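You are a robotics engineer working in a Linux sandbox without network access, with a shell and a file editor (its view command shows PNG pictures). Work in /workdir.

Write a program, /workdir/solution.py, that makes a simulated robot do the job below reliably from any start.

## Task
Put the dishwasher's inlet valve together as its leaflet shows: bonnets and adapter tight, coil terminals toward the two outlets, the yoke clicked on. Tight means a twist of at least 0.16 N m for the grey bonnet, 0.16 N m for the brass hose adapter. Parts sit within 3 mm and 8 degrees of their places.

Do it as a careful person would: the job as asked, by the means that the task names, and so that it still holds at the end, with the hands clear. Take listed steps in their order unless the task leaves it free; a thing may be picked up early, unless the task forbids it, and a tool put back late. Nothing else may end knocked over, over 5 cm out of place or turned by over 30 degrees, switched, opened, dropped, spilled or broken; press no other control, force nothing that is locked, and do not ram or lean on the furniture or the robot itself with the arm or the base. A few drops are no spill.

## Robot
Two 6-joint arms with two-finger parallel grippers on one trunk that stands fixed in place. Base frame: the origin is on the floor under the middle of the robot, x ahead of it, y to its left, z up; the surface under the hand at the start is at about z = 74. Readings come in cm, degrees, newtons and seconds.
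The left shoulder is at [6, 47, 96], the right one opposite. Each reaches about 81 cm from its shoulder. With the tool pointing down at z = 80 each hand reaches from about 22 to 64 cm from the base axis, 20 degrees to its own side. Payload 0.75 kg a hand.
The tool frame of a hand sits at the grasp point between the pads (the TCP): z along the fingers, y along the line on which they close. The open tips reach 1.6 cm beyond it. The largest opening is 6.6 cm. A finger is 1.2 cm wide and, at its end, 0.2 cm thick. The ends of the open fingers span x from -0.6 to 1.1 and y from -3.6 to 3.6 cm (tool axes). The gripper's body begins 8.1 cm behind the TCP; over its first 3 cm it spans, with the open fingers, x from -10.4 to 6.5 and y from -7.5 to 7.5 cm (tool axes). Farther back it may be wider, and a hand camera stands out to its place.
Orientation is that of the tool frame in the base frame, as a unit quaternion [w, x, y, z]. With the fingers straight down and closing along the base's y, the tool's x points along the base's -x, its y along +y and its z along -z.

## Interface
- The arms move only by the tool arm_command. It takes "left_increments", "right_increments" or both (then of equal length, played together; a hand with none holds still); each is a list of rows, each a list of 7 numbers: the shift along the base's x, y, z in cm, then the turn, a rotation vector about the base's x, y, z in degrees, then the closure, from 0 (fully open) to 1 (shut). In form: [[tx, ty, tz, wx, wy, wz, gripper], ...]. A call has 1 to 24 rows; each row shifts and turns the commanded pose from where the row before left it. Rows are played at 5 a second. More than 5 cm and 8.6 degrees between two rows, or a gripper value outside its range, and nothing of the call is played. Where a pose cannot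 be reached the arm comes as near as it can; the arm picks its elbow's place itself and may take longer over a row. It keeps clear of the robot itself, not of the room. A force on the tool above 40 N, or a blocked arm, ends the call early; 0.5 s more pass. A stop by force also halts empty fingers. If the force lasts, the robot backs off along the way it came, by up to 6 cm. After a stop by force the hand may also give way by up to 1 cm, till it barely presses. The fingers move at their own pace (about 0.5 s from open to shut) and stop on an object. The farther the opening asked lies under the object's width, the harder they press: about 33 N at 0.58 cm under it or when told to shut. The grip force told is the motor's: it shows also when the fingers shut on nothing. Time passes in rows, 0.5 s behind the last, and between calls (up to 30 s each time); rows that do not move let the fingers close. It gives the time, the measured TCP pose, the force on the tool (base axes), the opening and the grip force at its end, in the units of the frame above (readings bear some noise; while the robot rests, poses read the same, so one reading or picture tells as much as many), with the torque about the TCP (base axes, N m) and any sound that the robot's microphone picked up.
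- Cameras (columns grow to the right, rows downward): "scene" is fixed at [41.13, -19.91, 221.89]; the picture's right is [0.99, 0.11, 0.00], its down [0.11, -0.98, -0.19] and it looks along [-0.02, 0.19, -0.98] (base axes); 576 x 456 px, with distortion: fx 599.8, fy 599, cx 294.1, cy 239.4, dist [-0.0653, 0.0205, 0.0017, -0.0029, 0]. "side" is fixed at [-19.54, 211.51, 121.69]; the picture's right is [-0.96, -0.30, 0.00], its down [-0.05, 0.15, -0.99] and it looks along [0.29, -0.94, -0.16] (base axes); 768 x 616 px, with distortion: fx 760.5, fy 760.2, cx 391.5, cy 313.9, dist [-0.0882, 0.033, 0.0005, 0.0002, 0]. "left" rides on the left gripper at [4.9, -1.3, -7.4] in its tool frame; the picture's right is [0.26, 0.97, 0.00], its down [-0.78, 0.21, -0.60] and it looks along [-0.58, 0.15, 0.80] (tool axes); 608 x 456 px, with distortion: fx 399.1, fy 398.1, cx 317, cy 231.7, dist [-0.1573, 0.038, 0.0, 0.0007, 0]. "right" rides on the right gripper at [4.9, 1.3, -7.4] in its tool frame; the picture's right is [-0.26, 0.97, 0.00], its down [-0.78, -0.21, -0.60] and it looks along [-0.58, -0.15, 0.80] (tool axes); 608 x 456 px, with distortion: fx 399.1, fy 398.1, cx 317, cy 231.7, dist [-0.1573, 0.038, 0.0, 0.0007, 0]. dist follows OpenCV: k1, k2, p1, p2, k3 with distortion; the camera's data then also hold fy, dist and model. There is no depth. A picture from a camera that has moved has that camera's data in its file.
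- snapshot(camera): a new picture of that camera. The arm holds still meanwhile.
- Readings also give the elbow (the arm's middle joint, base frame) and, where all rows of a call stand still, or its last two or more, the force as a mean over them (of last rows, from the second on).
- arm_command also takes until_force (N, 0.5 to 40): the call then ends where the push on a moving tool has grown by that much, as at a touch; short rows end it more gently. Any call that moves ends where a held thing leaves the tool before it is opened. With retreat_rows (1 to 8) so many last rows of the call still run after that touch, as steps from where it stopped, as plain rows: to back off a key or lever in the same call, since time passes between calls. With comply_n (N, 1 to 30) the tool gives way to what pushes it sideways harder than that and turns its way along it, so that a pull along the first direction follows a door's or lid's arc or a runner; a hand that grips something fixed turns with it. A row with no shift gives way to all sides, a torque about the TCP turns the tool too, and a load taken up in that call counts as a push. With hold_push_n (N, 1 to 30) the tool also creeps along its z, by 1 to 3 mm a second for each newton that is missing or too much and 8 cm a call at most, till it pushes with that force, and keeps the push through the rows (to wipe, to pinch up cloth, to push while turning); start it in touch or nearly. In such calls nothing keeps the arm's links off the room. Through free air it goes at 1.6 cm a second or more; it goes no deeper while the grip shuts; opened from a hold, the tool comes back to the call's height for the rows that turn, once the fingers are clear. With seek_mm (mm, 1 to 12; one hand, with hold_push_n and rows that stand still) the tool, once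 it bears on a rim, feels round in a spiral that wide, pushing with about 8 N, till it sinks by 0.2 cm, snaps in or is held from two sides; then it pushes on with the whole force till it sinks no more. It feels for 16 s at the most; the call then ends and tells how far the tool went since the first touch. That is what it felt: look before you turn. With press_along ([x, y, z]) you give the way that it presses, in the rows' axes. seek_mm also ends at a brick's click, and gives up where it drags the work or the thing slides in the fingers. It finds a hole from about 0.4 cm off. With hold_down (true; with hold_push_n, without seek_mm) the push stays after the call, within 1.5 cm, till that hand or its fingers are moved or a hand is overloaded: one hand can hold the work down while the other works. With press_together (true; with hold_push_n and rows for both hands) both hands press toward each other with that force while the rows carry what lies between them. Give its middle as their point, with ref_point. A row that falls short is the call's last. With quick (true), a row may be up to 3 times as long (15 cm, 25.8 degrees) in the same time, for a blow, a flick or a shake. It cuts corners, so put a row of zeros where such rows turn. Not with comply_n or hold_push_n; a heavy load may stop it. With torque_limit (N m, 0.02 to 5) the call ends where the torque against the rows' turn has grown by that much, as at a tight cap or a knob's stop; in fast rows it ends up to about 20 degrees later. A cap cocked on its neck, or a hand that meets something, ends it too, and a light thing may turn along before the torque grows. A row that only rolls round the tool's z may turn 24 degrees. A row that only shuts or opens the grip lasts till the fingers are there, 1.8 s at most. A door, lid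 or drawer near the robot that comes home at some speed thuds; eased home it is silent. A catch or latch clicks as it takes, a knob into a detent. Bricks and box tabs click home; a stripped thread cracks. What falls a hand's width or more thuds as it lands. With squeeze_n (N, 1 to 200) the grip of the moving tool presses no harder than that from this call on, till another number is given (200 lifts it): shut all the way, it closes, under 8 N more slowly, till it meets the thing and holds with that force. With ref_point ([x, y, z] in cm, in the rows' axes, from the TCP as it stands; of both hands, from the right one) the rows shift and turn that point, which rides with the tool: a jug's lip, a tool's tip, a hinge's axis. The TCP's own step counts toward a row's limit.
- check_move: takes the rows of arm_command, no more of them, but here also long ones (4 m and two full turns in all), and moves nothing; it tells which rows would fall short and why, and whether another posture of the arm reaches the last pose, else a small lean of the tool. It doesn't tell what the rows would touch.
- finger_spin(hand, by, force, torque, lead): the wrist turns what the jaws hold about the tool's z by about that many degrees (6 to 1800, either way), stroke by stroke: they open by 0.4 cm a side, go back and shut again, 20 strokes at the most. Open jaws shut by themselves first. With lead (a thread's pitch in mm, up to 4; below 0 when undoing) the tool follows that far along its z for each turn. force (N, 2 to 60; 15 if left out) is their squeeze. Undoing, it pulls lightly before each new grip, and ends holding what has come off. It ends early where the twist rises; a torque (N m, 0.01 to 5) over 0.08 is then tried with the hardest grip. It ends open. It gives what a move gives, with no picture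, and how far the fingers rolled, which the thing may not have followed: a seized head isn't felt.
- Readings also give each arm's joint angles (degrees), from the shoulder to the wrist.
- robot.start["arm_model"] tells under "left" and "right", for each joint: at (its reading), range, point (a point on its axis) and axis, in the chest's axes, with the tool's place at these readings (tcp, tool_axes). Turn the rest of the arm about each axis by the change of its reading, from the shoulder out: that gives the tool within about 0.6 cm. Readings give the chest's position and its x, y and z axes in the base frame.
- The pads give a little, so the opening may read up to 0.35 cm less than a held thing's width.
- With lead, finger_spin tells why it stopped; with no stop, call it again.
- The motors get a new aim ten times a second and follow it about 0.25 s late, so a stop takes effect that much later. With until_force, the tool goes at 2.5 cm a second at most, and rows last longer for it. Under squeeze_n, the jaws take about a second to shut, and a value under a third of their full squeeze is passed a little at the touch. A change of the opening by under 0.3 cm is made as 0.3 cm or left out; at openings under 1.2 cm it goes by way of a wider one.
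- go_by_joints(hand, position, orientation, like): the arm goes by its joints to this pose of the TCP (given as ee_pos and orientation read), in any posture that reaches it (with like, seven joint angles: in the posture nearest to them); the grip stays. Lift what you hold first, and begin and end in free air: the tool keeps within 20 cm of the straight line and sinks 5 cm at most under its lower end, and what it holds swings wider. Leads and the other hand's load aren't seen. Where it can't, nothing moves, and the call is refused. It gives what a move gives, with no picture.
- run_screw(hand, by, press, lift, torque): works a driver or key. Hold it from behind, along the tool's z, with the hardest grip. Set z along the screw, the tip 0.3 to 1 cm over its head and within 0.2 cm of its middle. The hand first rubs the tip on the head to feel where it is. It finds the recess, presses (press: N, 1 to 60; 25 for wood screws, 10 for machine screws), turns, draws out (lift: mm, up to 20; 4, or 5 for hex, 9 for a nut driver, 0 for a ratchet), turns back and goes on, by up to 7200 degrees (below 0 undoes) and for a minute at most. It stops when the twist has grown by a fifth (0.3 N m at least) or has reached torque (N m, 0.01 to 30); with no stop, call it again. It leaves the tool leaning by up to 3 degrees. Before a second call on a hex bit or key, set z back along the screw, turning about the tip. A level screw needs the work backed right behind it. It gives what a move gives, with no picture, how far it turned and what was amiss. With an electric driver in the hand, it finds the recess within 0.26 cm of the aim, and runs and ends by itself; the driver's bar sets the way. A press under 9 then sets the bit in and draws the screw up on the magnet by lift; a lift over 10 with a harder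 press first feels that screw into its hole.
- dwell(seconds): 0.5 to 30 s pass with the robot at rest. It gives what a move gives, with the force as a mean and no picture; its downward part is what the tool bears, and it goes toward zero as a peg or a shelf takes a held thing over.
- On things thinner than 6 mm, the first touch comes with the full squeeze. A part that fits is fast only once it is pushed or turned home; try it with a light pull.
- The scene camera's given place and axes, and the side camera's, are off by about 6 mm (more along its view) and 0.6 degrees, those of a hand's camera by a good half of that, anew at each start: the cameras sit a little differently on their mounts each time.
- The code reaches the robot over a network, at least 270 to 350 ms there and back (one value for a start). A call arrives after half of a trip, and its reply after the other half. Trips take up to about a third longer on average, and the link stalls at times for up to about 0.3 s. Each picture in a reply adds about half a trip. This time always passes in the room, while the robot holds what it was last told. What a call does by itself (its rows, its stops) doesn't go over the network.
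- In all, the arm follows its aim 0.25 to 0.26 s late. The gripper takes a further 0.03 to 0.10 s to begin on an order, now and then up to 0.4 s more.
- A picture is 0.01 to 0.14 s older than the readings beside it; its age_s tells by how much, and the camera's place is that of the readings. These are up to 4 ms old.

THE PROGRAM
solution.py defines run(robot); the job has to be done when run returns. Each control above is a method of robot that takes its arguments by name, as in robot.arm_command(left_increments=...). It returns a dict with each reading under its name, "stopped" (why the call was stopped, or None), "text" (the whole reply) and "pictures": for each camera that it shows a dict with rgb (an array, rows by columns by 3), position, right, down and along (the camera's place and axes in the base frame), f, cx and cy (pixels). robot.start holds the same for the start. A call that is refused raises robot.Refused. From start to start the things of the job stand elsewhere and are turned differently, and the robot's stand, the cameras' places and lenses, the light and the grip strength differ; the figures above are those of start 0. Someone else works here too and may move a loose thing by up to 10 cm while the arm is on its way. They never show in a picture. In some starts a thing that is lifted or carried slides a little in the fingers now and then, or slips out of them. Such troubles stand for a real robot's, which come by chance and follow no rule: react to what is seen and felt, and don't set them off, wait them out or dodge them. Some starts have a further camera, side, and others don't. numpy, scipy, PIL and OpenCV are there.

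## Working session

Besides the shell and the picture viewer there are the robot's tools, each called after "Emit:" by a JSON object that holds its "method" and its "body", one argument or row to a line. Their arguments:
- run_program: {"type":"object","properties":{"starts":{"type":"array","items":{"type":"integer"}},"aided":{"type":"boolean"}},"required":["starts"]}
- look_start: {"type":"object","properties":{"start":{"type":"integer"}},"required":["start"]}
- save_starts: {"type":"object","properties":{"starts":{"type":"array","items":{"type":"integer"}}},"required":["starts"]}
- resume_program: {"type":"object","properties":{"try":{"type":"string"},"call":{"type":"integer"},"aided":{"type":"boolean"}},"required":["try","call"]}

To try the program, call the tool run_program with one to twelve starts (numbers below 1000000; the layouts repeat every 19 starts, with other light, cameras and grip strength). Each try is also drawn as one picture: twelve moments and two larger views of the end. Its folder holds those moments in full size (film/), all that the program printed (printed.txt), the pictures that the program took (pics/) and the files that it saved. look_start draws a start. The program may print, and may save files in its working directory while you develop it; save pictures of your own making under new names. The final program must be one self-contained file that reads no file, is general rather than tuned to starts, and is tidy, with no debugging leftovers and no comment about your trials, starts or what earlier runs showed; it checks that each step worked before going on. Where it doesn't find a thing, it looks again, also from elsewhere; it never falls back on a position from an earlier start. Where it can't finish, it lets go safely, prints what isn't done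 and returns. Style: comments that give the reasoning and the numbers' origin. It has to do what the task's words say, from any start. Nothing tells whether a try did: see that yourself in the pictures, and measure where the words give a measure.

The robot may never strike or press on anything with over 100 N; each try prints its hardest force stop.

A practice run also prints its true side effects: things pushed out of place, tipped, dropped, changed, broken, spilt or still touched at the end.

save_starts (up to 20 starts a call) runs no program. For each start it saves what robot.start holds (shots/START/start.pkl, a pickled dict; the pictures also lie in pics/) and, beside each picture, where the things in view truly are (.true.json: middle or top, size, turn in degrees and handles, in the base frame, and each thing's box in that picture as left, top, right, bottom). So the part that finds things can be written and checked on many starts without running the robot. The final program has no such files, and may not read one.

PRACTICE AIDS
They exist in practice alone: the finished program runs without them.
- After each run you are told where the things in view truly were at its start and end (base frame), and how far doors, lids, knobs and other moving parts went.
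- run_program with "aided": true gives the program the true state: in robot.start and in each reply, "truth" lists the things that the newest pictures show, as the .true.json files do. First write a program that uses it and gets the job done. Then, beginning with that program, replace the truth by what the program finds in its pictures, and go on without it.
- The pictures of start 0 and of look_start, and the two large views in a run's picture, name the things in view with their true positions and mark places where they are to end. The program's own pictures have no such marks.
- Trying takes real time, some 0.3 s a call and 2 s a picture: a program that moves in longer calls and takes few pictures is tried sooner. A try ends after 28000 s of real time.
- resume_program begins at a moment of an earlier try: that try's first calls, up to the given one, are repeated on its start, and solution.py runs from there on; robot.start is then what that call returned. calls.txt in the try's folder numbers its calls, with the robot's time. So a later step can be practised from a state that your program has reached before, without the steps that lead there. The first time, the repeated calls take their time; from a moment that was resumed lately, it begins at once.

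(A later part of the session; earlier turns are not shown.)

Emit:
{"method": "run_program", "body": {
  "starts": [0],
  "aided": true
}}

```text
start 0: the program ran to its end; ended at 22 s after 19 calls; force stops 0; side effects: none; picture: runs/002_start0/film.png
truly, at the start (base frame, cm): inlet valve body middle [40.6, 12.3, 76.5], turned -89.0 degrees; red diaphragm middle [31.3, 17.3, 74.8], turned 175.0 degrees; steel plunger middle [28.5, 31.7, 76.0], turned 86.0 degrees; blue coil middle [35.7, -5.3, 75.5], turned -98.0 degrees; red diaphragm middle [24.3, 15.8, 74.8], turned 96.0 degrees; steel plunger middle [29.3, -5.3, 76.0], turned 122.0 degrees; orange coil middle [44.0, 23.2, 75.5], turned -178.0 degrees; green flow restrictor middle [50.4, 14.1, 74.6], turned -44.0 degrees; yellow strainer middle [53.4, 3.7, 75.0], turned 19.0 degrees; grey bonnet middle [55.0, 20.3, 75.7], turned -84.0 degrees; grey bonnet middle [50.5, 29.5, 75.7], turned 150.0 degrees; black yoke middle [44.6, -14.8, 75.0], turned -29.0 degrees; brass hose adapter middle [28.1, 4.6, 75.9], turned 35.0 degrees; plunger block middle [37.5, 28.8, 74.8], turned -95.0 degrees; brown starter box inner wall middle [36.1, -26.8, 74.1], turned to 0.0 degrees (shut 90.0, open 0.0); brown starter box wall top middle [36.1, -29.3, 74.1], turned to -0.0 degrees (shut 90.0, open 0.0)
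truly, at the end (base frame, cm): inlet valve body middle [40.6, 12.3, 76.5], turned -89.0 degrees; red diaphragm middle [31.3, 17.3, 74.8], turned 175.0 degrees; steel plunger middle [28.5, 31.7, 76.0], turned 86.0 degrees; blue coil middle [35.7, -5.3, 75.5], turned -98.0 degrees; red diaphragm middle [24.3, 15.8, 74.8], turned 96.0 degrees; steel plunger middle [29.3, -5.3, 76.0], turned 122.0 degrees; orange coil middle [44.0, 23.2, 75.5], turned -178.0 degrees; green flow restrictor middle [50.4, 14.1, 74.6], turned -44.0 degrees; yellow strainer middle [53.4, 3.7, 75.0], turned 19.0 degrees; grey bonnet middle [55.0, 20.3, 75.7], turned -84.0 degrees; grey bonnet middle [50.5, 29.5, 75.7], turned 150.0 degrees; black yoke middle [44.6, -14.8, 75.0], turned -29.0 degrees; brass hose adapter middle [28.1, 4.6, 75.9], turned 35.0 degrees; plunger block middle [37.5, 28.8, 74.8], turned -95.0 degrees; brown starter box inner wall middle [36.1, -26.8, 74.1], turned to 0.0 degrees (shut 90.0, open 0.0); brown starter box wall top middle [36.1, -29.3, 74.1], turned to -0.0 degrees (shut 90.0, open 0.0)
truly, parts that move: brown starter box inner wall turns from 90 (shut) to 0 (open) degrees: 0 at the start, 0 to 0 on the way, 0 at the end; brown starter box wall top turns from 90 (shut) to 0 (open) degrees: -0 at the start, -0 to -0 on the way, -0 at the end; brown starter box front wall turns from 90 (shut) to 0 (open) degrees: -0 at the start, -0 to -0 on the way, -0 at the end
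 axes: [[1.0, 0.0, 0.0], [0.0, 1.0, 0.0], [0.0, 0.0, 1.0]]
err [-0.16 -0.44 -0.07] [ 0.08102401 -0.45455178 -0.1403377 ]
snap 1.2001264095306396 ['stopped', 'text', 'taken', 'truth', 'pictures'] taken
[{'name': 'inlet valve body', 'centre': [40.6, 12.3, 76.5], 'size': [12.4, 12.1, 5.0], 'yaw': -89.0, 'tilt': 0, 'foot_top_z': [74.0, 79.0]}, {'name': 'red diaphragm', 'centre': [31.3, 17.3, 74.8], 'size': [2.4, 2.4, 1.6], 'yaw': 175.0, 'tilt': 0, 'foot_top_z': [74.0, 75.6]}, {'name': 'steel plunger', 'centre': [28.5, 31.7, 76.0], 'size': [1.2, 1.2, 4.0], 'yaw': 86.0, 'tilt': 0, 'foot_top_z': [74.0, 78.0]}, {'name': 'blue coil', 'centre': [35.7, -5.3, 75.5], 'size': [3.6, 5.1, 3.0], 'yaw': -98.0, 'tilt': 0, 'foot_top_z': [74.0, 77.0]}, {'name': 'red diaphragm', 'centre': [24.3, 15.8, 74.8], 'size': [2.4, 2.4, 1.6], 'yaw': 96.0, 'tilt': 0, 'foot_top_z': [74.0, 75.6]}, {'name': 'steel plunger', 'centre': [29.3, -5.3, 76.0], 'size': [1.2, 1.2, 4.0], 'yaw': 122.0, 'tilt': 0, 'foot_top_z': [74.0, 78.0]}, {'name': 'orange coil', 'centre': [44.0, 23.2, 75.5], 'size': [3.6, 5.1, 3.0], 'yaw': -178.0, 'tilt': 0, 'foot_top_z': [74.0, 77.0]}, {'name': 'green flow restrictor', 'centre': [50.4, 14.1, 74.6], 'size': [1.9, 1.9, 1.3], 'yaw': -44.0, 'tilt': 0, 'foot_top_z': [74.0, 75.3]}, {'name': 'yellow strainer', 'centre': [53.4, 3.7, 75.0], 'size': [1.9, 1.9, 2.0], 'yaw': 19.0, 'tilt': 0, 'foot_top_z': [74.0, 76.0]}, {'name': 'grey bonnet', 'centre': [55.0, 20.3, 75.7], 'size': [4.2, 4.2, 6.0], 'yaw': -84.0, 'tilt': 107, 'foot_top_z': [72.8, 78.6]}, {'name': 'grey bonnet', 'centre': [50.5, 29.5, 75.7], 'size': [4.2, 4.2, 6.0], 'yaw': 150.0, 'tilt': 107, 'foot_top_z': [72.8, 78.6]}, {'name': 'black yoke', 'centre': [44.6, -14.8, 75.0], 'size': [9.4, 3.0, 2.0], 'yaw': -29.0, 'tilt': 0, 'foot_top_z':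 [74.0, 76.0]}, {'name': 'brass hose adapter', 'centre': [28.1, 4.6, 75.9], 'size': [3.4, 3.4, 3.8], 'yaw': 35.0, 'tilt': 0, 'foot_top_z': [74.0, 77.8]}, {'name': 'plunger block', 'centre': [37.5, 28.8, 74.8], 'size': [8.0, 3.6, 1.6], 'yaw': -95.0, 'tilt': 0, 'foot_top_z': [74.0, 75.6]}, {'name': 'brown starter box inner wall', 'centre': [36.1, -26.8, 74.1], 'handles': [[36.1, -25.4, 74.1]], 'moves': 'turns', 'axis': [1.0, 0.0, 0.0], 'pivot': [36.1, -29.0, 74.1], 'now': 0.0, 'shut_open': [90.0, 0.0]}, {'name': 'brown starter box wall top', 'centre': [36.1, -29.3, 74.1], 'moves': 'turns', 'axis': [1.0, 0.0, 0.0], 'pivot': [36.1, -29.7, 74.1], 'now': -0.0, 'shut_open': [90.0, 0.0]}]
```

```bash
cd /workdir; ls -R runs | head -80; cat runs/002_start0/calls.txt; cut -c1-400 runs/002_start0/printed.txt | head -60; grep err runs/002_start0/printed.txt
```

```text
runs:
002_start0

runs/002_start0:
calls.txt
film
film.png
pics
printed.txt
solution.py

runs/002_start0/film:
00_0s.png
01_0s.png
02_7s.png
03_7s.png
04_7s.png
05_13s.png
06_13s.png
07_18s.png
08_18s.png
09_18s.png
10_22s.png
11_22s.png

runs/002_start0/pics:
000_left.json
000_left.png
000_right.json
000_right.png
000_scene.json
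000_scene.png
000_side.json
000_side.png
003_left.json
003_left.png
006_left.json
006_left.png
008_left.json
008_left.png
010_left.json
010_left.png
013_left.json
013_left.png
015_left.json
015_left.png
017_left.json
017_left.png
020_left.json
020_left.png
022_left.json
022_left.png
1 2.3 s arm_command
2 4.6 s arm_command
3 4.9 s snapshot
4 6.8 s arm_command
5 7.2 s snapshot
6 8.8 s arm_command
7 9.2 s snapshot
8 10.9 s arm_command
9 11.2 s snapshot
10 13.0 s arm_command
11 13.3 s snapshot
12 15.4 s arm_command
13 15.7 s snapshot
14 17.9 s arm_command
15 18.2 s snapshot
16 19.6 s arm_command
17 19.9 s snapshot
18 21.9 s arm_command
19 22.2 s snapshot
['Refused', '__class__', '__delattr__', '__dict__', '__dir__', '__doc__', '__eq__', '__firstlineno__', '__format__', '__ge__', '__getattr__', '__getattribute__', '__getstate__', '__gt__', '__hash__', '__init__', '__init_subclass__', '__le__', '__lt__', '__module__', '__ne__', '__new__', '__reduce__', '__reduce_ex__', '__repr__', '__setattr__', '__sizeof__', '__static_attributes__', '__str__', '__s
1.1710655689239502 [] ['stopped', 'text', 't', 'left_ee_pos', 'left_orientation', 'left_force', 'left_wrist_torque', 'left_gripper_width', 'left_grip_force', 'left_joint angles', 'left_elbow', 'right_ee_pos', 'right_orientation', 'right_force', 'right_wrist_torque', 'right_gripper_width', 'right_grip_force', 'right_joint angles', 'right_elbow', "right joints allow a turn about the tool's z of", 'c
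t: 2.3
left_ee_pos: [33.64, 32.59, 97.9]
left_orientation: [-0.008, 0.001, 1.0, 0.005]
left_force: [2.1, -1.1, -0.3]
left_wrist_torque: [0.01, 0.11, -0.02]
left_gripper_width: 6.6
left_grip_force: 0.2
left_joint angles: [27.6, -5.9, 0.0, 112.6, -0.1, 74.5, 27.4]
left_elbow: [8.5, 45.72, 126.51]
right_ee_pos: [35.05, -24.75, 100.32]
right_orientation: [-0.002, 0.004, 1.0, 0.003]
right_force: [5.6, 5.2, 1.0]
right_wrist_torque: [-0.02, -0.09, -0.14]
right_gripper_width: 6.6
right_grip_force: 0.0
right_joint angles: [37.1, 2.2, 0.0, 98.3, 0.6, 79.5, 37.4]
right_elbow: [11.68, -42.71, 125.7]
right joints allow a turn about the tool's z of: [130.0, -210.0]
chest position: [0.0, 0.0, 96.01]
chest axes: [[1.0, 0.0, 0.0], [0.0, 1.0, 0.0], [0.0, 0.0, 1.0]]
err [0.05 0.25 0.32] [ 0.34377135  0.2291809  -0.45836181]
1.1045317649841309 [] ['stopped', 'text', 't', 'left_ee_pos', 'left_orientation', 'left_force', 'left_wrist_torque', 'left_gripper_width', 'left_grip_force', 'left_joint angles', 'left_elbow', 'right_ee_pos', 'right_orientation', 'right_force', 'right_wrist_torque', 'right_gripper_width', 'right_grip_force', 'right_joint angles', 'right_elbow', "left joints allow a turn about the tool's z of", 'ch
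t: 4.6
left_ee_pos: [51.8, 25.34, 99.41]
left_orientation: [0.208, 0.001, 0.978, 0.004]
left_force: [-5.8, 3.7, -1.3]
left_wrist_torque: [0.06, 0.11, -0.02]
left_gripper_width: 6.6
left_grip_force: 0.0
left_joint angles: [30.0, 16.1, 0.0, 84.4, -14.1, 59.4, 35.0]
left_elbow: [18.2, 40.0, 123.18]
right_ee_pos: [35.0, -24.78, 100.29]
right_orientation: [-0.004, 0.003, 1.0, 0.003]
right_force: [4.7, 3.8, 0.4]
right_wrist_torque: [-0.03, -0.08, -0.06]
right_gripper_width: 6.6
right_grip_force: 0.0
right_joint angles: [37.1, 2.2, 0.0, 98.4, 0.6, 79.5, 37.3]
right_elbow: [11.61, -42.7, 125.8]
left joints allow a turn about the tool's z of: [210.0, -140.0]
chest position: [0.0, 0.0, 96.01]
chest axes: [[1.0, 0.0, 0.0], [0.0, 1.0, 0.0], [0.0, 0.0, 1.0]]
err [-0.2   0.34 -0.59] [ 0.47236596  0.98657779 -0.01266835]
snap 0.6145195960998535 ['stopped', 'text', 'taken', 'truth', 'pictures'] taken
[{'name': 'inlet valve body', 'centre': [40.6, 12.3, 76.5], 'size': [12.4, 12.1, 5.0], 'yaw': -89.0, 'tilt': 0, 'foot_top_z': [74.0, 79.0]}, {'name': 'red diaphragm', 'centre': [31.3, 17.3, 74.8], 'size': [2.4, 2.4, 1.6], 'yaw': 175.0, 'tilt': 0, 'foot_top_z': [74.0, 75.6]}, {'name': 'steel plunger', 'centre': [28.5, 31.7, 76.0], 'size': [1.2, 1.2, 4.0], 'yaw': 86.0, 'tilt': 0, 'foot_top_z': [74.0
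0.9438881874084473 [] ['stopped', 'text', 't', 'left_ee_pos', 'left_orientation', 'left_force', 'left_wrist_torque', 'left_gripper_width', 'left_grip_force', 'left_joint angles', 'left_elbow', 'right_ee_pos', 'right_orientation', 'right_force', 'right_wrist_torque', 'right_gripper_width', 'right_grip_force', 'right_joint angles', 'right_elbow', "left joints allow a turn about the tool's z of", 'ch
t: 6.8
left_ee_pos: [52.09, 11.83, 99.86]
left_orientation: [0.219, 0.003, 0.976, 0.0]
left_force: [-6.4, 8.3, -2.0]
left_wrist_torque: [-0.03, -0.03, -0.07]
left_gripper_width: 6.6
left_grip_force: 0.0
left_joint angles: [43.1, 33.3, 0.0, 56.5, -17.8, 72.0, 45.6]
left_elbow: [21.7, 32.39, 117.8]
right_ee_pos: [34.98, -24.8, 100.28]
right_orientation: [-0.004, 0.003, 1.0, 0.003]
right_force: [5.1, 4.9, 0.8]
err [0.05 0.25 0.32] [ 0.34377135  0.2291809  -0.45836181]
err [-0.2   0.34 -0.59] [ 0.47236596  0.98657779 -0.01266835]
err [ 0.09 -0.17 -0.14] [ 0.07438635 -0.29370612 -0.33553513]
err [0.26 4.93 0.3 ] [-0.38536823 -1.01500519  0.14939763]
err [0.04 2.83 3.89] [ 0.32301115 -0.07004623 -0.39796086]
err [-0.37 -0.09 -0.65] [0.58400731 0.76247273 0.01213192]
err [ 0.15 -0.07  0.62] [-0.45970843 -0.07004591  0.48504573]
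err [-0.15  0.71  0.73] [-0.11458766 -1.14587663  0.11458766]
err [0.02 0.07 0.15] [-0.11459022  0.34377067  0.57295111]
err [-0.16 -0.44 -0.07] [ 0.08102401 -0.45455178 -0.1403377 ]
```

```bash
cd /workdir; cat > mont.py <<'E'
import sys,cv2,numpy as np
def mont(files,out,cols=3,scale=1,rot=False):
    ims=[]
    for f in files:
        im=cv2.imread(f) if isinstance(f,str) else f
        if rot: im=im[::-1,::-1].copy()
        if scale!=1: im=cv2.resize(im,None,fx=scale,fy=scale,interpolation=cv2.INTER_CUBIC if scale>1 else cv2.INTER_AREA)
        if isinstance(f,str): cv2.putText(im,f.split('/')[-1][:-4],(3,14),0,0.5,(0,255,255),1)
        ims.append(im)
    H=max(i.shape[0] for i in ims);W=max(i.shape[1] for i in ims)
    ims=[np.pad(i,((0,H-i.shape[0]),(0,W-i.shape[1]),(0,0))) for i in ims]
    while len(ims)%cols: ims.append(ims[0]*0)
    cv2.imwrite(out,np.vstack([np.hstack(ims[i:i+cols]) for i in range(0,len(ims),cols)]))
if __name__=='__main__':
    a=sys.argv
    mont(a[5:],a[1],int(a[2]),float(a[3]),int(a[4]))
E
p=runs/002_start0/pics; python3 mont.py v/a.png 2 1.5 1 $p/003_left.png $p/006_left.png $p/008_left.png $p/013_left.png;  python3 mont.py v/b.png 2 1.5 0 $p/017_left.png $p/020_left.png $p/022_left.png $p/015_left.png
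```

```text
(no output)
```

View /workdir/v/a.png

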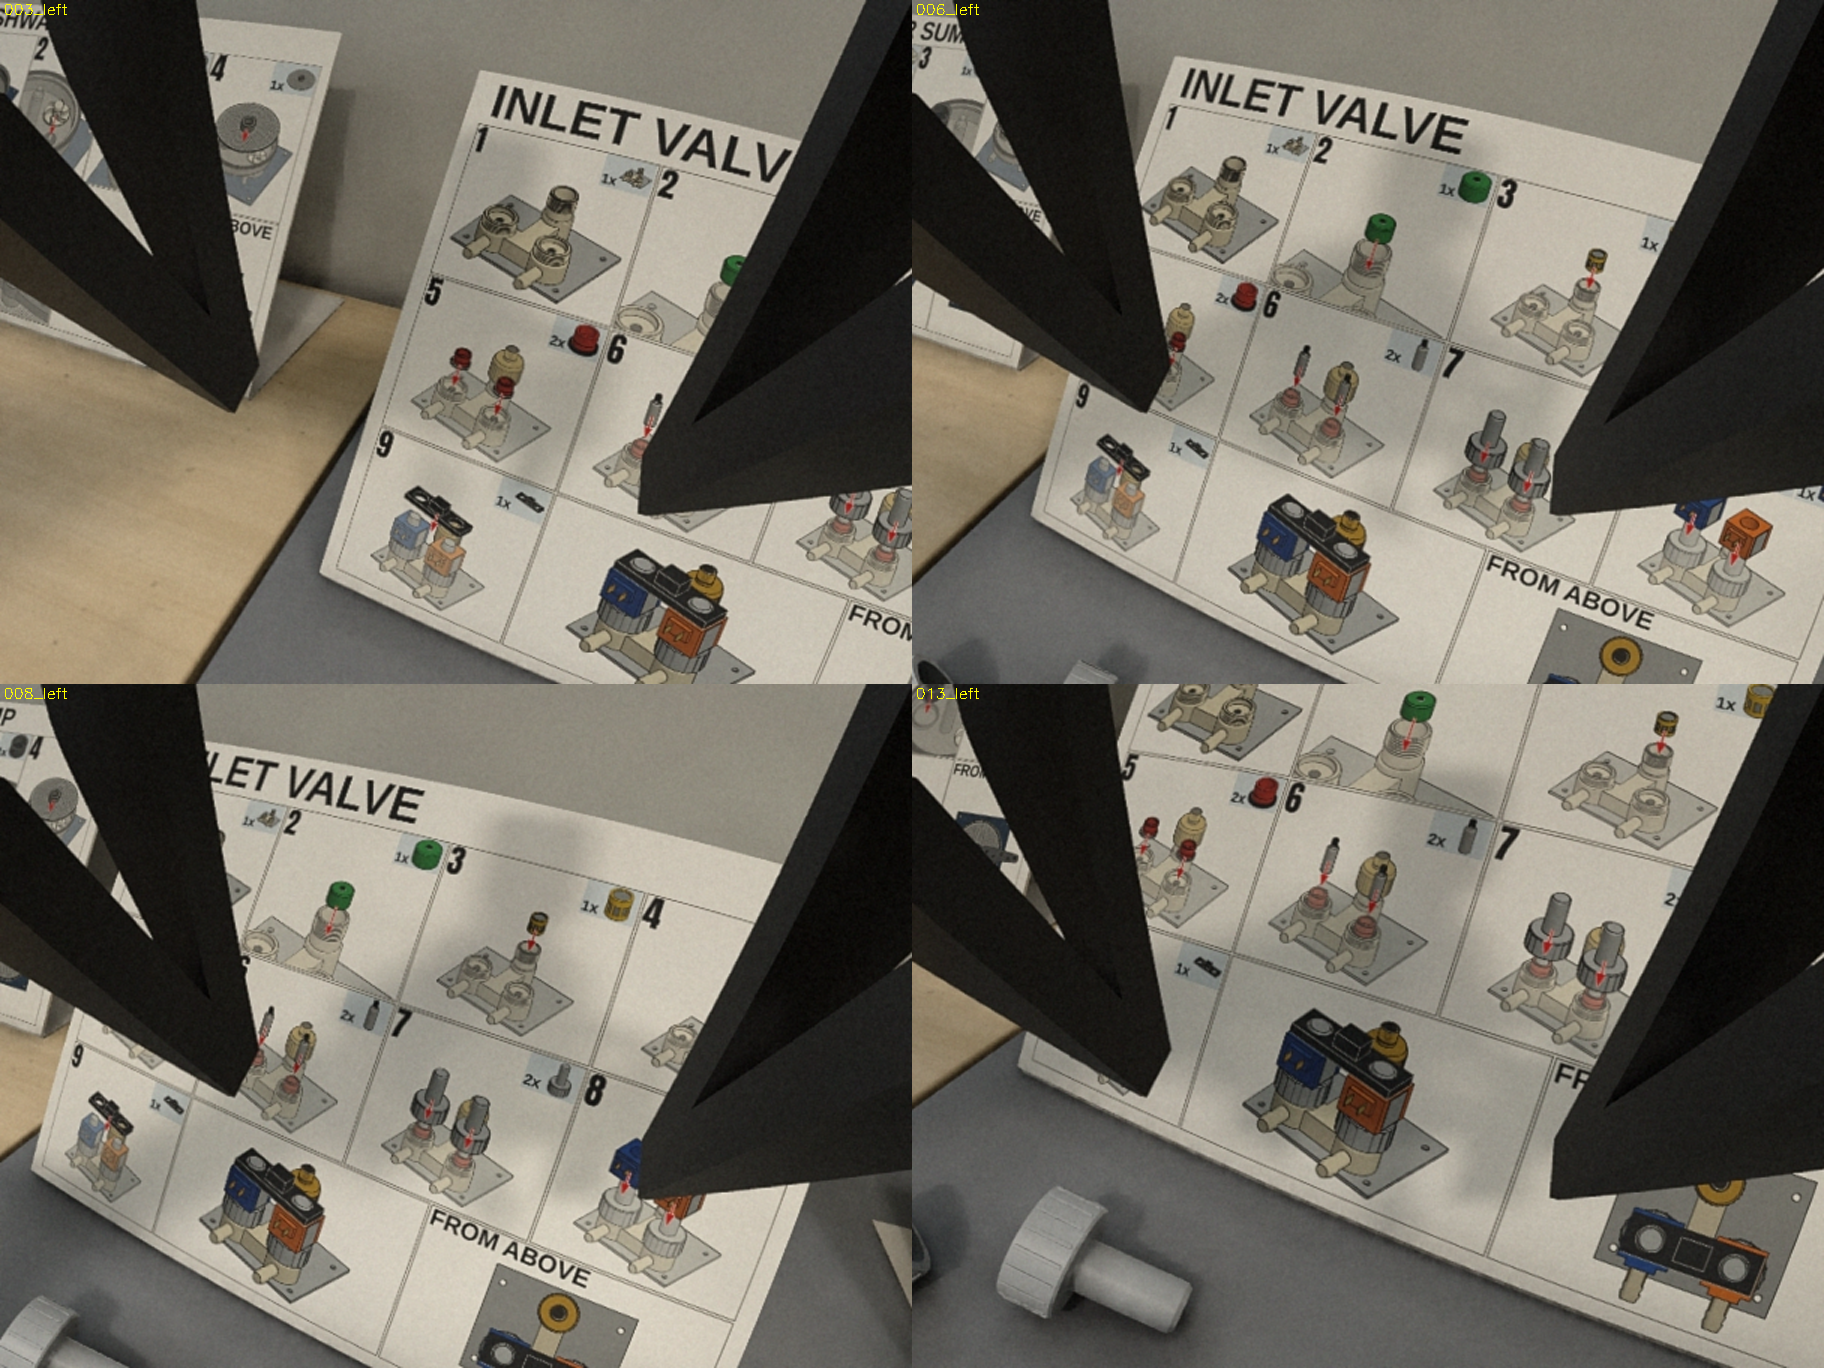

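View /workdir/v/b.png

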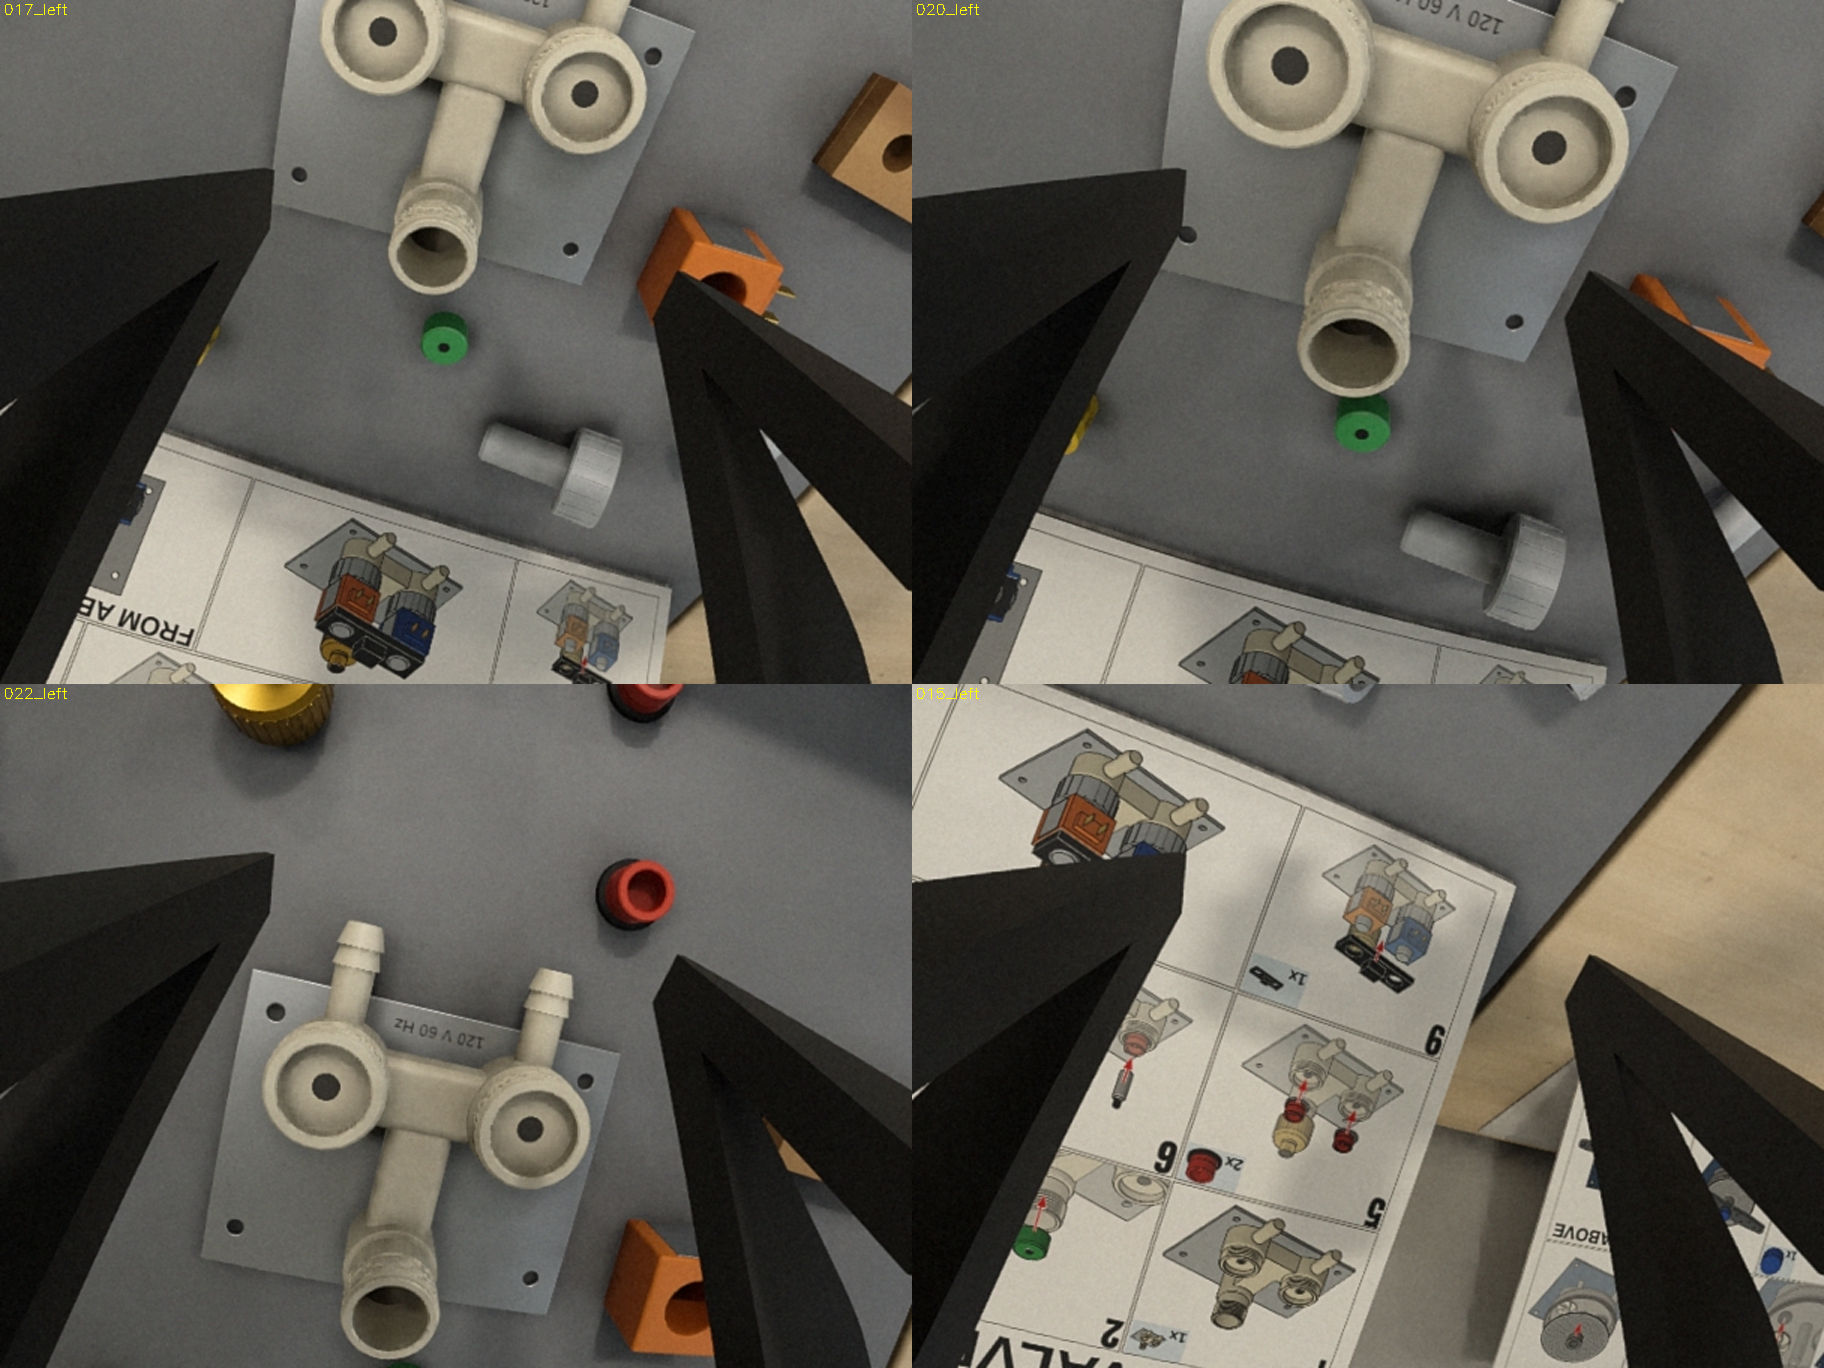

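View /workdir/runs/002_start0/film.png

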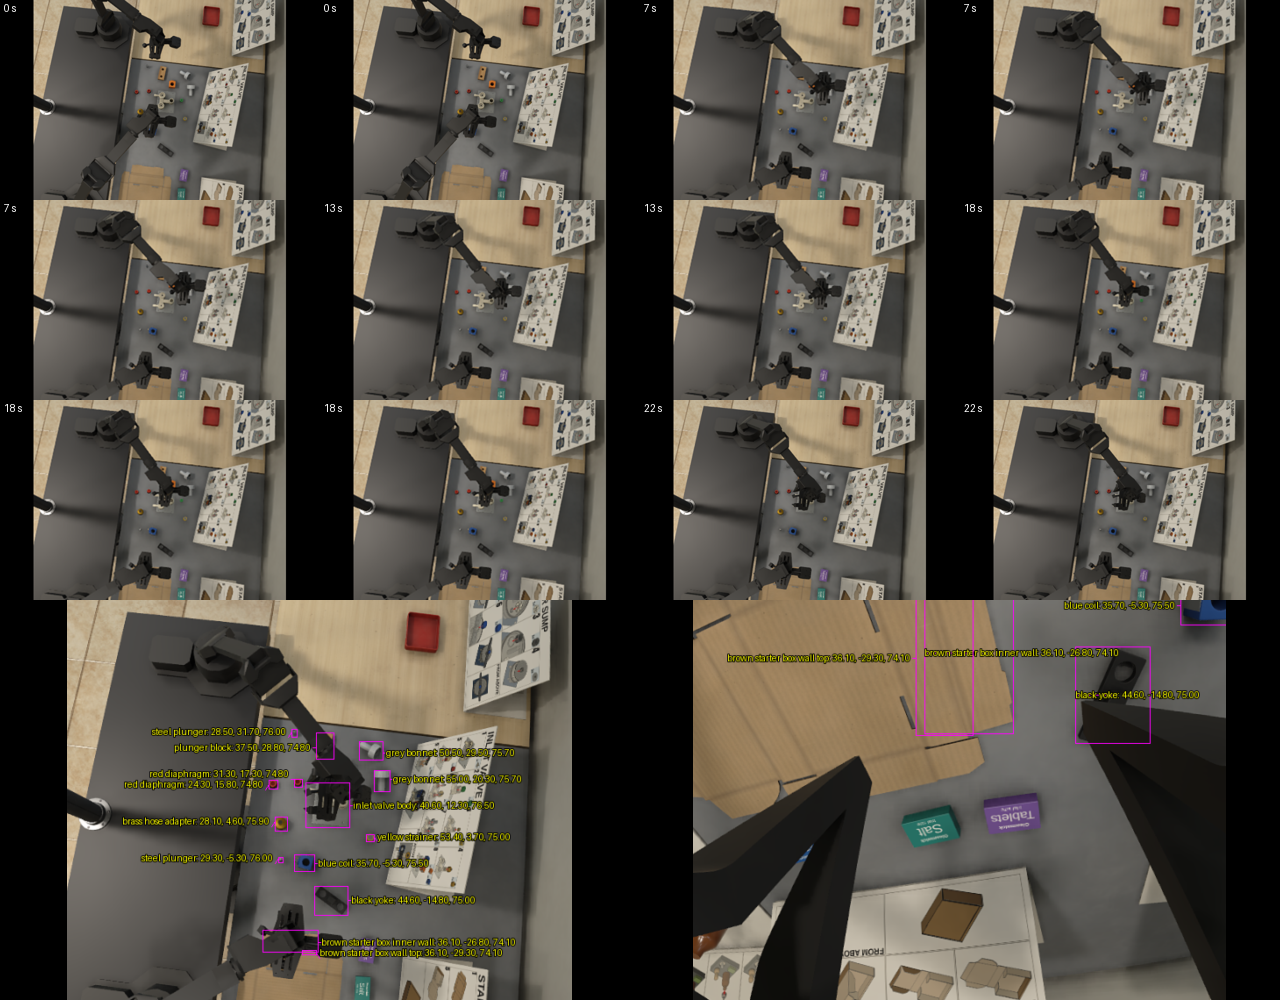

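```bash
cd /workdir; cat > /tmp/a.py <<'E'
import json,pickle,numpy as np,collections
S=collections.defaultdict(set)
for s in range(19):
    st=pickle.load(open(f'shots/{s}/start.pkl','rb'))
    T=json.load(open(f'shots/{s}/pics/000_scene.true.json'))['things']
    out=[]
    for t in T:
        if 'size' in t: S[t['name']].add(tuple(t['size']))
        c=np.array(t['centre'][:2]); dl=np.linalg.norm(c-[6,47]); dr=np.linalg.norm(c-[6,-47])
        if 'body' in t['name']: out.insert(0,f"BODY L{dl:.0f} R{dr:.0f}")
        elif min(dl,dr)>58 and 'starter' not in t['name']: out.append(f"{t['name'].split()[-1]} {min(dl,dr):.0f}")
    p=st['pictures']
    print(s,out,p['left']['f'],p['left']['cx'],p['left']['dist'],p['right']['f'])
for k,v in S.items(): print(k,v)
E
python3 /tmp/a.py
```

```text
0 ['BODY L49 R69', 'strainer 64'] 399.1 317.0 [-0.1573  0.038   0.      0.0007  0.    ] 399.1
1 ['BODY L58 R64', 'diaphragm 69', 'restrictor 63', 'adapter 60'] 399.1 317.0 [-0.1573  0.038   0.      0.0007  0.    ] 399.1
2 ['BODY L55 R76', 'plunger 58', 'coil 68', 'restrictor 71', 'yoke 63'] 399.1 317.0 [-0.1573  0.038   0.      0.0007  0.    ] 399.1
3 ['BODY L57 R67', 'plunger 70', 'plunger 68', 'strainer 59', 'bonnet 63', 'yoke 68', 'adapter 58'] 399.1 317.0 [-0.1573  0.038   0.      0.0007  0.    ] 399.1
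4 ['BODY L60 R74', 'coil 59', 'adapter 63'] 399.1 317.0 [-0.1573  0.038   0.      0.0007  0.    ] 399.1
5 ['BODY L51 R66', 'diaphragm 64'] 399.1 317.0 [-0.1573  0.038   0.      0.0007  0.    ] 399.1
6 ['BODY L66 R70', 'diaphragm 61', 'yoke 63'] 399.1 317.0 [-0.1573  0.038   0.      0.0007  0.    ] 399.1
7 ['BODY L50 R77', 'bonnet 65', 'yoke 66', 'adapter 70'] 399.1 317.0 [-0.1573  0.038   0.      0.0007  0.    ] 399.1
8 ['BODY L59 R72', 'coil 60'] 399.1 317.0 [-0.1573  0.038   0.      0.0007  0.    ] 399.1
9 ['BODY L57 R78', 'coil 68', 'yoke 66'] 399.1 317.0 [-0.1573  0.038   0.      0.0007  0.    ] 399.1
10 ['BODY L47 R75', 'diaphragm 64', 'plunger 64', 'yoke 58', 'adapter 59'] 399.1 317.0 [-0.1573  0.038   0.      0.0007  0.    ] 399.1
11 ['BODY L51 R73', 'diaphragm 61', 'plunger 63', 'strainer 64', 'bonnet 62'] 399.1 317.0 [-0.1573  0.038   0.      0.0007  0.    ] 399.1
12 ['BODY L54 R67', 'plunger 62', 'coil 58', 'diaphragm 61', 'plunger 69', 'bonnet 64', 'yoke 67', 'adapter 58'] 399.1 317.0 [-0.1573  0.038   0.      0.0007  0.    ] 399.1
13 ['BODY L56 R66', 'plunger 67', 'coil 59', 'bonnet 62'] 399.1 317.0 [-0.1573  0.038   0.      0.0007  0.    ] 399.1
14 ['BODY L53 R75', 'coil 67', 'coil 68', 'restrictor 58', 'bonnet 60', 'bonnet 63', 'adapter 67'] 399.1 317.0 [-0.1573  0.038   0.      0.0007  0.    ] 399.1
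15 ['BODY L64 R68', 'coil 67', 'plunger 61'] 399.1 317.0 [-0.1573  0.038   0.      0.0007  0.    ] 399.1
16 ['BODY L43 R63', 'adapter 61'] 399.1 317.0 [-0.1573  0.038   0.      0.0007  0.    ] 399.1
17 ['BODY L57 R58', 'diaphragm 61', 'strainer 60', 'bonnet 63', 'bonnet 64'] 399.1 317.0 [-0.1573  0.038   0.      0.0007  0.    ] 399.1
18 ['BODY L51 R73', 'restrictor 62', 'bonnet 62'] 399.1 317.0 [-0.1573  0.038   0.      0.0007  0.    ] 399.1
inlet valve body {(12.4, 12.1, 5.0)}
red diaphragm {(2.4, 2.4, 1.6)}
steel plunger {(1.2, 1.2, 4.0)}
blue coil {(3.6, 5.1, 3.0)}
orange coil {(3.6, 5.1, 3.0)}
green flow restrictor {(1.9, 1.9, 1.3)}
yellow strainer {(1.9, 1.9, 2.0)}
grey bonnet {(4.2, 4.2, 6.0)}
black yoke {(9.4, 3.0, 2.0)}
brass hose adapter {(3.4, 3.4, 3.8)}
plunger block {(8.0, 3.6, 1.6)}
```

```bash
cd /workdir
cat > dev.py <<'E'
import numpy as np, pickle, time, os
from scipy.spatial.transform import Rotation as Rot
np.set_printoptions(precision=2,suppress=True,linewidth=170)
DOWN=np.diag([-1.,1.,-1.])
def q2R(q): return Rot.from_quat([q[1],q[2],q[3],q[0]]).as_matrix()
def rv(v): return Rot.from_rotvec(np.radians(v)).as_matrix()
def vr(R): return np.degrees(Rot.from_matrix(R).as_rotvec())
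class D:
    def __init__(s,robot):
        s.robot=robot; s.r=robot.start; s.log=[]; s.g={'left':0,'right':0}; s.truth=robot.start.get('truth')
    def call(s,name,**k):
        r=getattr(s.robot,name)(**k)
        if 'left_ee_pos' in r: s.r=r
        if r.get('truth'): s.truth=r['truth']
        s.log.append((name,k,r,{a:b for a,b in s.r.items() if a not in('pictures',)}))
        return r
    def p(s,h): return np.array(s.r[h+'_ee_pos'])
    def R(s,h): return q2R(s.r[h+'_orientation'])
    def show(s,h,tag=''):
        r=s.r; print(tag,r['t'],s.p(h),vr(s.R(h)@DOWN.T),'F',r[h+'_force'],'T',r[h+'_wrist_torque'],'w',r[h+'_gripper_width'],r[h+'_grip_force'],r['stopped'],{k:v for k,v in r.items() if not k.startswith(('left','right','chest')) and k not in('t','text','stopped','pictures','truth','arm_model')})
    def rel(s,h,d,w=(0,0,0),g=None,n=None,tail=0,**k):
        if g is not None: s.g[h]=g
        d=np.array(d,float);w=np.array(w,float)
        n=n or int(max(1,np.ceil(np.linalg.norm(d)/3),np.ceil(np.linalg.norm(w)/7)))
        rows=[[*(d/n),*(w/n),s.g[h]]]*n+[[0]*6+[s.g[h]]]*tail
        for i in range(0,len(rows),24): r=s.call('arm_command',**{h+'_increments':rows[i:i+24]},**k)
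        return r
    def move(s,h,p,R,g=None,**k):
        return s.rel(h,np.array(p)-s.p(h),vr(R@s.R(h).T),g,**k)
    def snap(s,c): return s.call('snapshot',camera=c)
    def thing(s,n,i=0): return [t for t in s.truth if n in t['name']][i]
    def save(s): pickle.dump((s.robot.start,s.log),open('log.pkl','wb'))
E
cat > solution.py <<'E'
import sys; sys.path.insert(0,'/workdir')
from dev import *
def run(robot):
    d=D(robot); print(os.getcwd())
    try:
        d.move('right',[35,-25,100],DOWN)
        d.move('left',[38,12,88],DOWN); d.show('left')
        for i in range(3): d.rel('left',[0,0,0]); d.show('left','zero')
        for ax in range(3):
            for st in (0.1,)*6+(-0.1,)*10+(0.4,):
                v=np.zeros(3); v[ax]=st; d.rel('left',v); d.show('left',f'{ax} {st}')
        d.move('left',[45,50,90],DOWN)
        for g in (0,0.2,0.4,0.6,0.8,1.0,0.6):
            d.rel('left',[0,0,0],g=g,tail=3); d.show('left',f'g{g}'); d.snap('left')
        d.rel('left',[0,0,0],g=0)
        d.move('left',[38.5,12.3,88],DOWN); d.move('left',[38.5,12.3,84],DOWN,g=1); d.snap('left')
        # push sideways on the inlet
        d.move('left',[44.0,17,84],DOWN); d.move('left',[44.0,17,78.5],DOWN,until_force=10); d.show('left');d.snap('left')
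        d.rel('left',[0,-6,0],n=12,until_force=15); d.show('left','push'); d.snap('left'); print(d.thing('body'))
        d.rel('left',[0,1,8])
    finally: d.save()
E
```

```text
(no output)
```

Emit:
{"method": "run_program", "body": {
  "starts": [0],
  "aided": true
}}

```text
start 0: the program ran to its end; ended at 97 s after 81 calls; force stops 0; side effects: none; picture: runs/003_start0/film.png
truly, at the start (base frame, cm): inlet valve body middle [40.6, 12.3, 76.5], turned -89.0 degrees; red diaphragm middle [31.3, 17.3, 74.8], turned 175.0 degrees; steel plunger middle [28.5, 31.7, 76.0], turned 86.0 degrees; blue coil middle [35.7, -5.3, 75.5], turned -98.0 degrees; red diaphragm middle [24.3, 15.8, 74.8], turned 96.0 degrees; steel plunger middle [29.3, -5.3, 76.0], turned 122.0 degrees; orange coil middle [44.0, 23.2, 75.5], turned -178.0 degrees; green flow restrictor middle [50.4, 14.1, 74.6], turned -44.0 degrees; yellow strainer middle [53.4, 3.7, 75.0], turned 19.0 degrees; grey bonnet middle [55.0, 20.3, 75.7], turned -84.0 degrees; grey bonnet middle [50.5, 29.5, 75.7], turned 150.0 degrees; black yoke middle [44.6, -14.8, 75.0], turned -29.0 degrees; brass hose adapter middle [28.1, 4.6, 75.9], turned 35.0 degrees; plunger block middle [37.5, 28.8, 74.8], turned -95.0 degrees; brown starter box inner wall middle [36.1, -26.8, 74.1], turned to 0.0 degrees (shut 90.0, open 0.0); brown starter box wall top middle [36.1, -29.3, 74.1], turned to -0.0 degrees (shut 90.0, open 0.0)
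truly, at the end (base frame, cm): inlet valve body middle [40.6, 9.5, 76.5], turned -97.0 degrees; red diaphragm middle [31.3, 17.3, 74.8], turned 175.0 degrees; steel plunger middle [28.5, 31.7, 76.0], turned 86.0 degrees; blue coil middle [35.7, -5.3, 75.5], turned -98.0 degrees; red diaphragm middle [24.3, 15.8, 74.8], turned 96.0 degrees; steel plunger middle [29.3, -5.3, 76.0], turned 122.0 degrees; orange coil middle [44.0, 23.2, 75.5], turned -178.0 degrees; green flow restrictor middle [50.4, 14.1, 74.6], turned -44.0 degrees; yellow strainer middle [53.4, 3.7, 75.0], turned 19.0 degrees; grey bonnet middle [55.0, 20.3, 75.7], turned -84.0 degrees; grey bonnet middle [50.5, 29.5, 75.7], turned 150.0 degrees; black yoke middle [44.6, -14.8, 75.0], turned -29.0 degrees; brass hose adapter middle [28.1, 4.6, 75.9], turned 35.0 degrees; plunger block middle [37.5, 28.8, 74.8], turned -95.0 degrees; brown starter box inner wall middle [36.1, -26.8, 74.1], turned to 0.0 degrees (shut 90.0, open 0.0); brown starter box wall top middle [36.1, -29.3, 74.1], turned to -0.0 degrees (shut 90.0, open 0.0)
truly, parts that move: brown starter box inner wall turns from 90 (shut) to 0 (open) degrees: 0 at the start, 0 to 0 on the way, 0 at the end; brown starter box wall top turns from 90 (shut) to 0 (open) degrees: -0 at the start, -0 to -0 on the way, -0 at the end; brown starter box front wall turns from 90 (shut) to 0 (open) degrees: -0 at the start, -0 to -0 on the way, -0 at the end
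8] [0.57 0.57 0.11] F [0.5, -0.5, -1.7] T [-0.09, -0.1, -0.01] w 6.6 0.0 None {}
2 0.1 49.7 [37.79 12.27 87.59] [0.69 0.57 0.11] F [0.9, -1.8, -1.2] T [-0.06, -0.05, 0.02] w 6.6 0.0 None {}
2 -0.1 50.7 [37.79 12.27 87.6 ] [0.69 0.57 0.11] F [2.0, -2.8, -1.6] T [0.0, -0.03, 0.0] w 6.6 0.0 None {}
2 -0.1 51.8 [37.81 12.25 87.61] [0.69 0.57 0.11] F [2.3, -3.0, -0.7] T [0.07, 0.02, 0.01] w 6.6 0.1 None {}
2 -0.1 52.8 [37.83 12.22 87.61] [0.57 0.46 0.11] F [2.6, -2.2, -0.8] T [0.1, 0.05, 0.02] w 6.6 0.0 None {}
2 -0.1 53.9 [37.86 12.19 87.62] [0.46 0.23 0.11] F [1.9, -0.4, 0.7] T [0.08, 0.08, 0.01] w 6.6 0.0 None {}
2 -0.1 55.0 [37.91 12.14 87.62] [0.34 0.23 0.11] F [2.0, -3.2, 0.1] T [0.11, 0.07, 0.02] w 6.6 0.0 None {}
2 -0.1 56.0 [37.95 12.08 87.62] [0.23 0.11 0.11] F [2.2, -3.1, 1.0] T [0.09, 0.1, 0.02] w 6.6 0.1 None {}
2 -0.1 57.0 [37.96 12.06 87.58] [0.11 0.   0.11] F [2.4, -3.4, 1.7] T [0.09, 0.08, 0.05] w 6.6 0.0 None {}
2 -0.1 58.0 [38.   12.03 87.53] [ 0.   -0.11  0.11] F [1.8, -3.5, 0.9] T [0.11, 0.07, 0.04] w 6.6 0.1 None {}
2 -0.1 59.0 [37.99 12.04 87.52] [ 0.   -0.11  0.11] F [2.0, -1.7, 1.4] T [0.05, 0.08, 0.04] w 6.6 0.1 None {}
2 -0.1 60.1 [38.02 12.01 87.5 ] [-0.11 -0.23  0.11] F [0.9, -2.0, 2.2] T [0.08, 0.01, 0.01] w 6.6 0.0 None {}
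2 0.4 61.1 [37.93 12.13 87.49] [0.23 0.11 0.11] F [0.0, 0.2, 0.8] T [-0.08, -0.06, -0.03] w 6.6 0.0 None {}
g0 66.1 [44.69 49.61 90.44] [-0.69  0.46  0.23] F [-5.9, -1.1, -0.8] T [0.06, -0.09, 0.03] w 6.6 0.0 None {}
g0.2 68.4 [44.78 49.61 90.43] [-0.69  0.34 -0.23] F [-2.8, -0.5, 0.4] T [-0.05, 0.08, 0.09] w 5.3 0.1 None {}
g0.4 70.7 [44.78 49.61 90.41] [-0.69  0.34 -0.23] F [-4.8, -1.0, 0.0] T [-0.04, -0.07, 0.02] w 4.0 0.0 None {}
g0.6 73.0 [44.85 49.63 90.41] [-0.69  0.23 -0.23] F [0.0, -1.0, 0.4] T [-0.07, 0.1, 0.0] w 2.6 0.1 None {}
g0.8 75.3 [44.8  49.63 90.42] [-0.69  0.34 -0.23] F [-3.7, 0.4, -0.6] T [-0.01, -0.09, 0.0] w 1.3 0.0 None {}
g1.0 77.7 [44.88 49.57 90.4 ] [-0.92  0.23 -0.23] F [-0.2, 0.0, 0.0] T [-0.07, 0.08, 0.02] w 0.0 26.3 None {}
g0.6 80.0 [44.84 49.58 90.41] [-0.92  0.34 -0.23] F [-2.8, 0.1, -0.9] T [-0.01, -0.08, 0.01] w 2.6 0.0 None {}
 91.3 [43.94 16.7  78.75] [-0.11  0.23 -0.34] F [-1.7, 0.9, 2.0] T [0.09, 0.07, 0.07] w 0.0 25.9 None {}
push 95.0 [44.37 11.4  78.42] [ 0.23  0.23 -0.11] F [-6.7, 7.9, 1.9] T [-0.01, -0.14, -0.07] w 0.0 25.3 None {}
{'name': 'inlet valve body', 'centre': [40.6, 9.5, 76.5], 'size': [12.4, 12.1, 5.0], 'yaw': -97.0, 'tilt': 0, 'foot_top_z': [74.0, 79.0]}
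```

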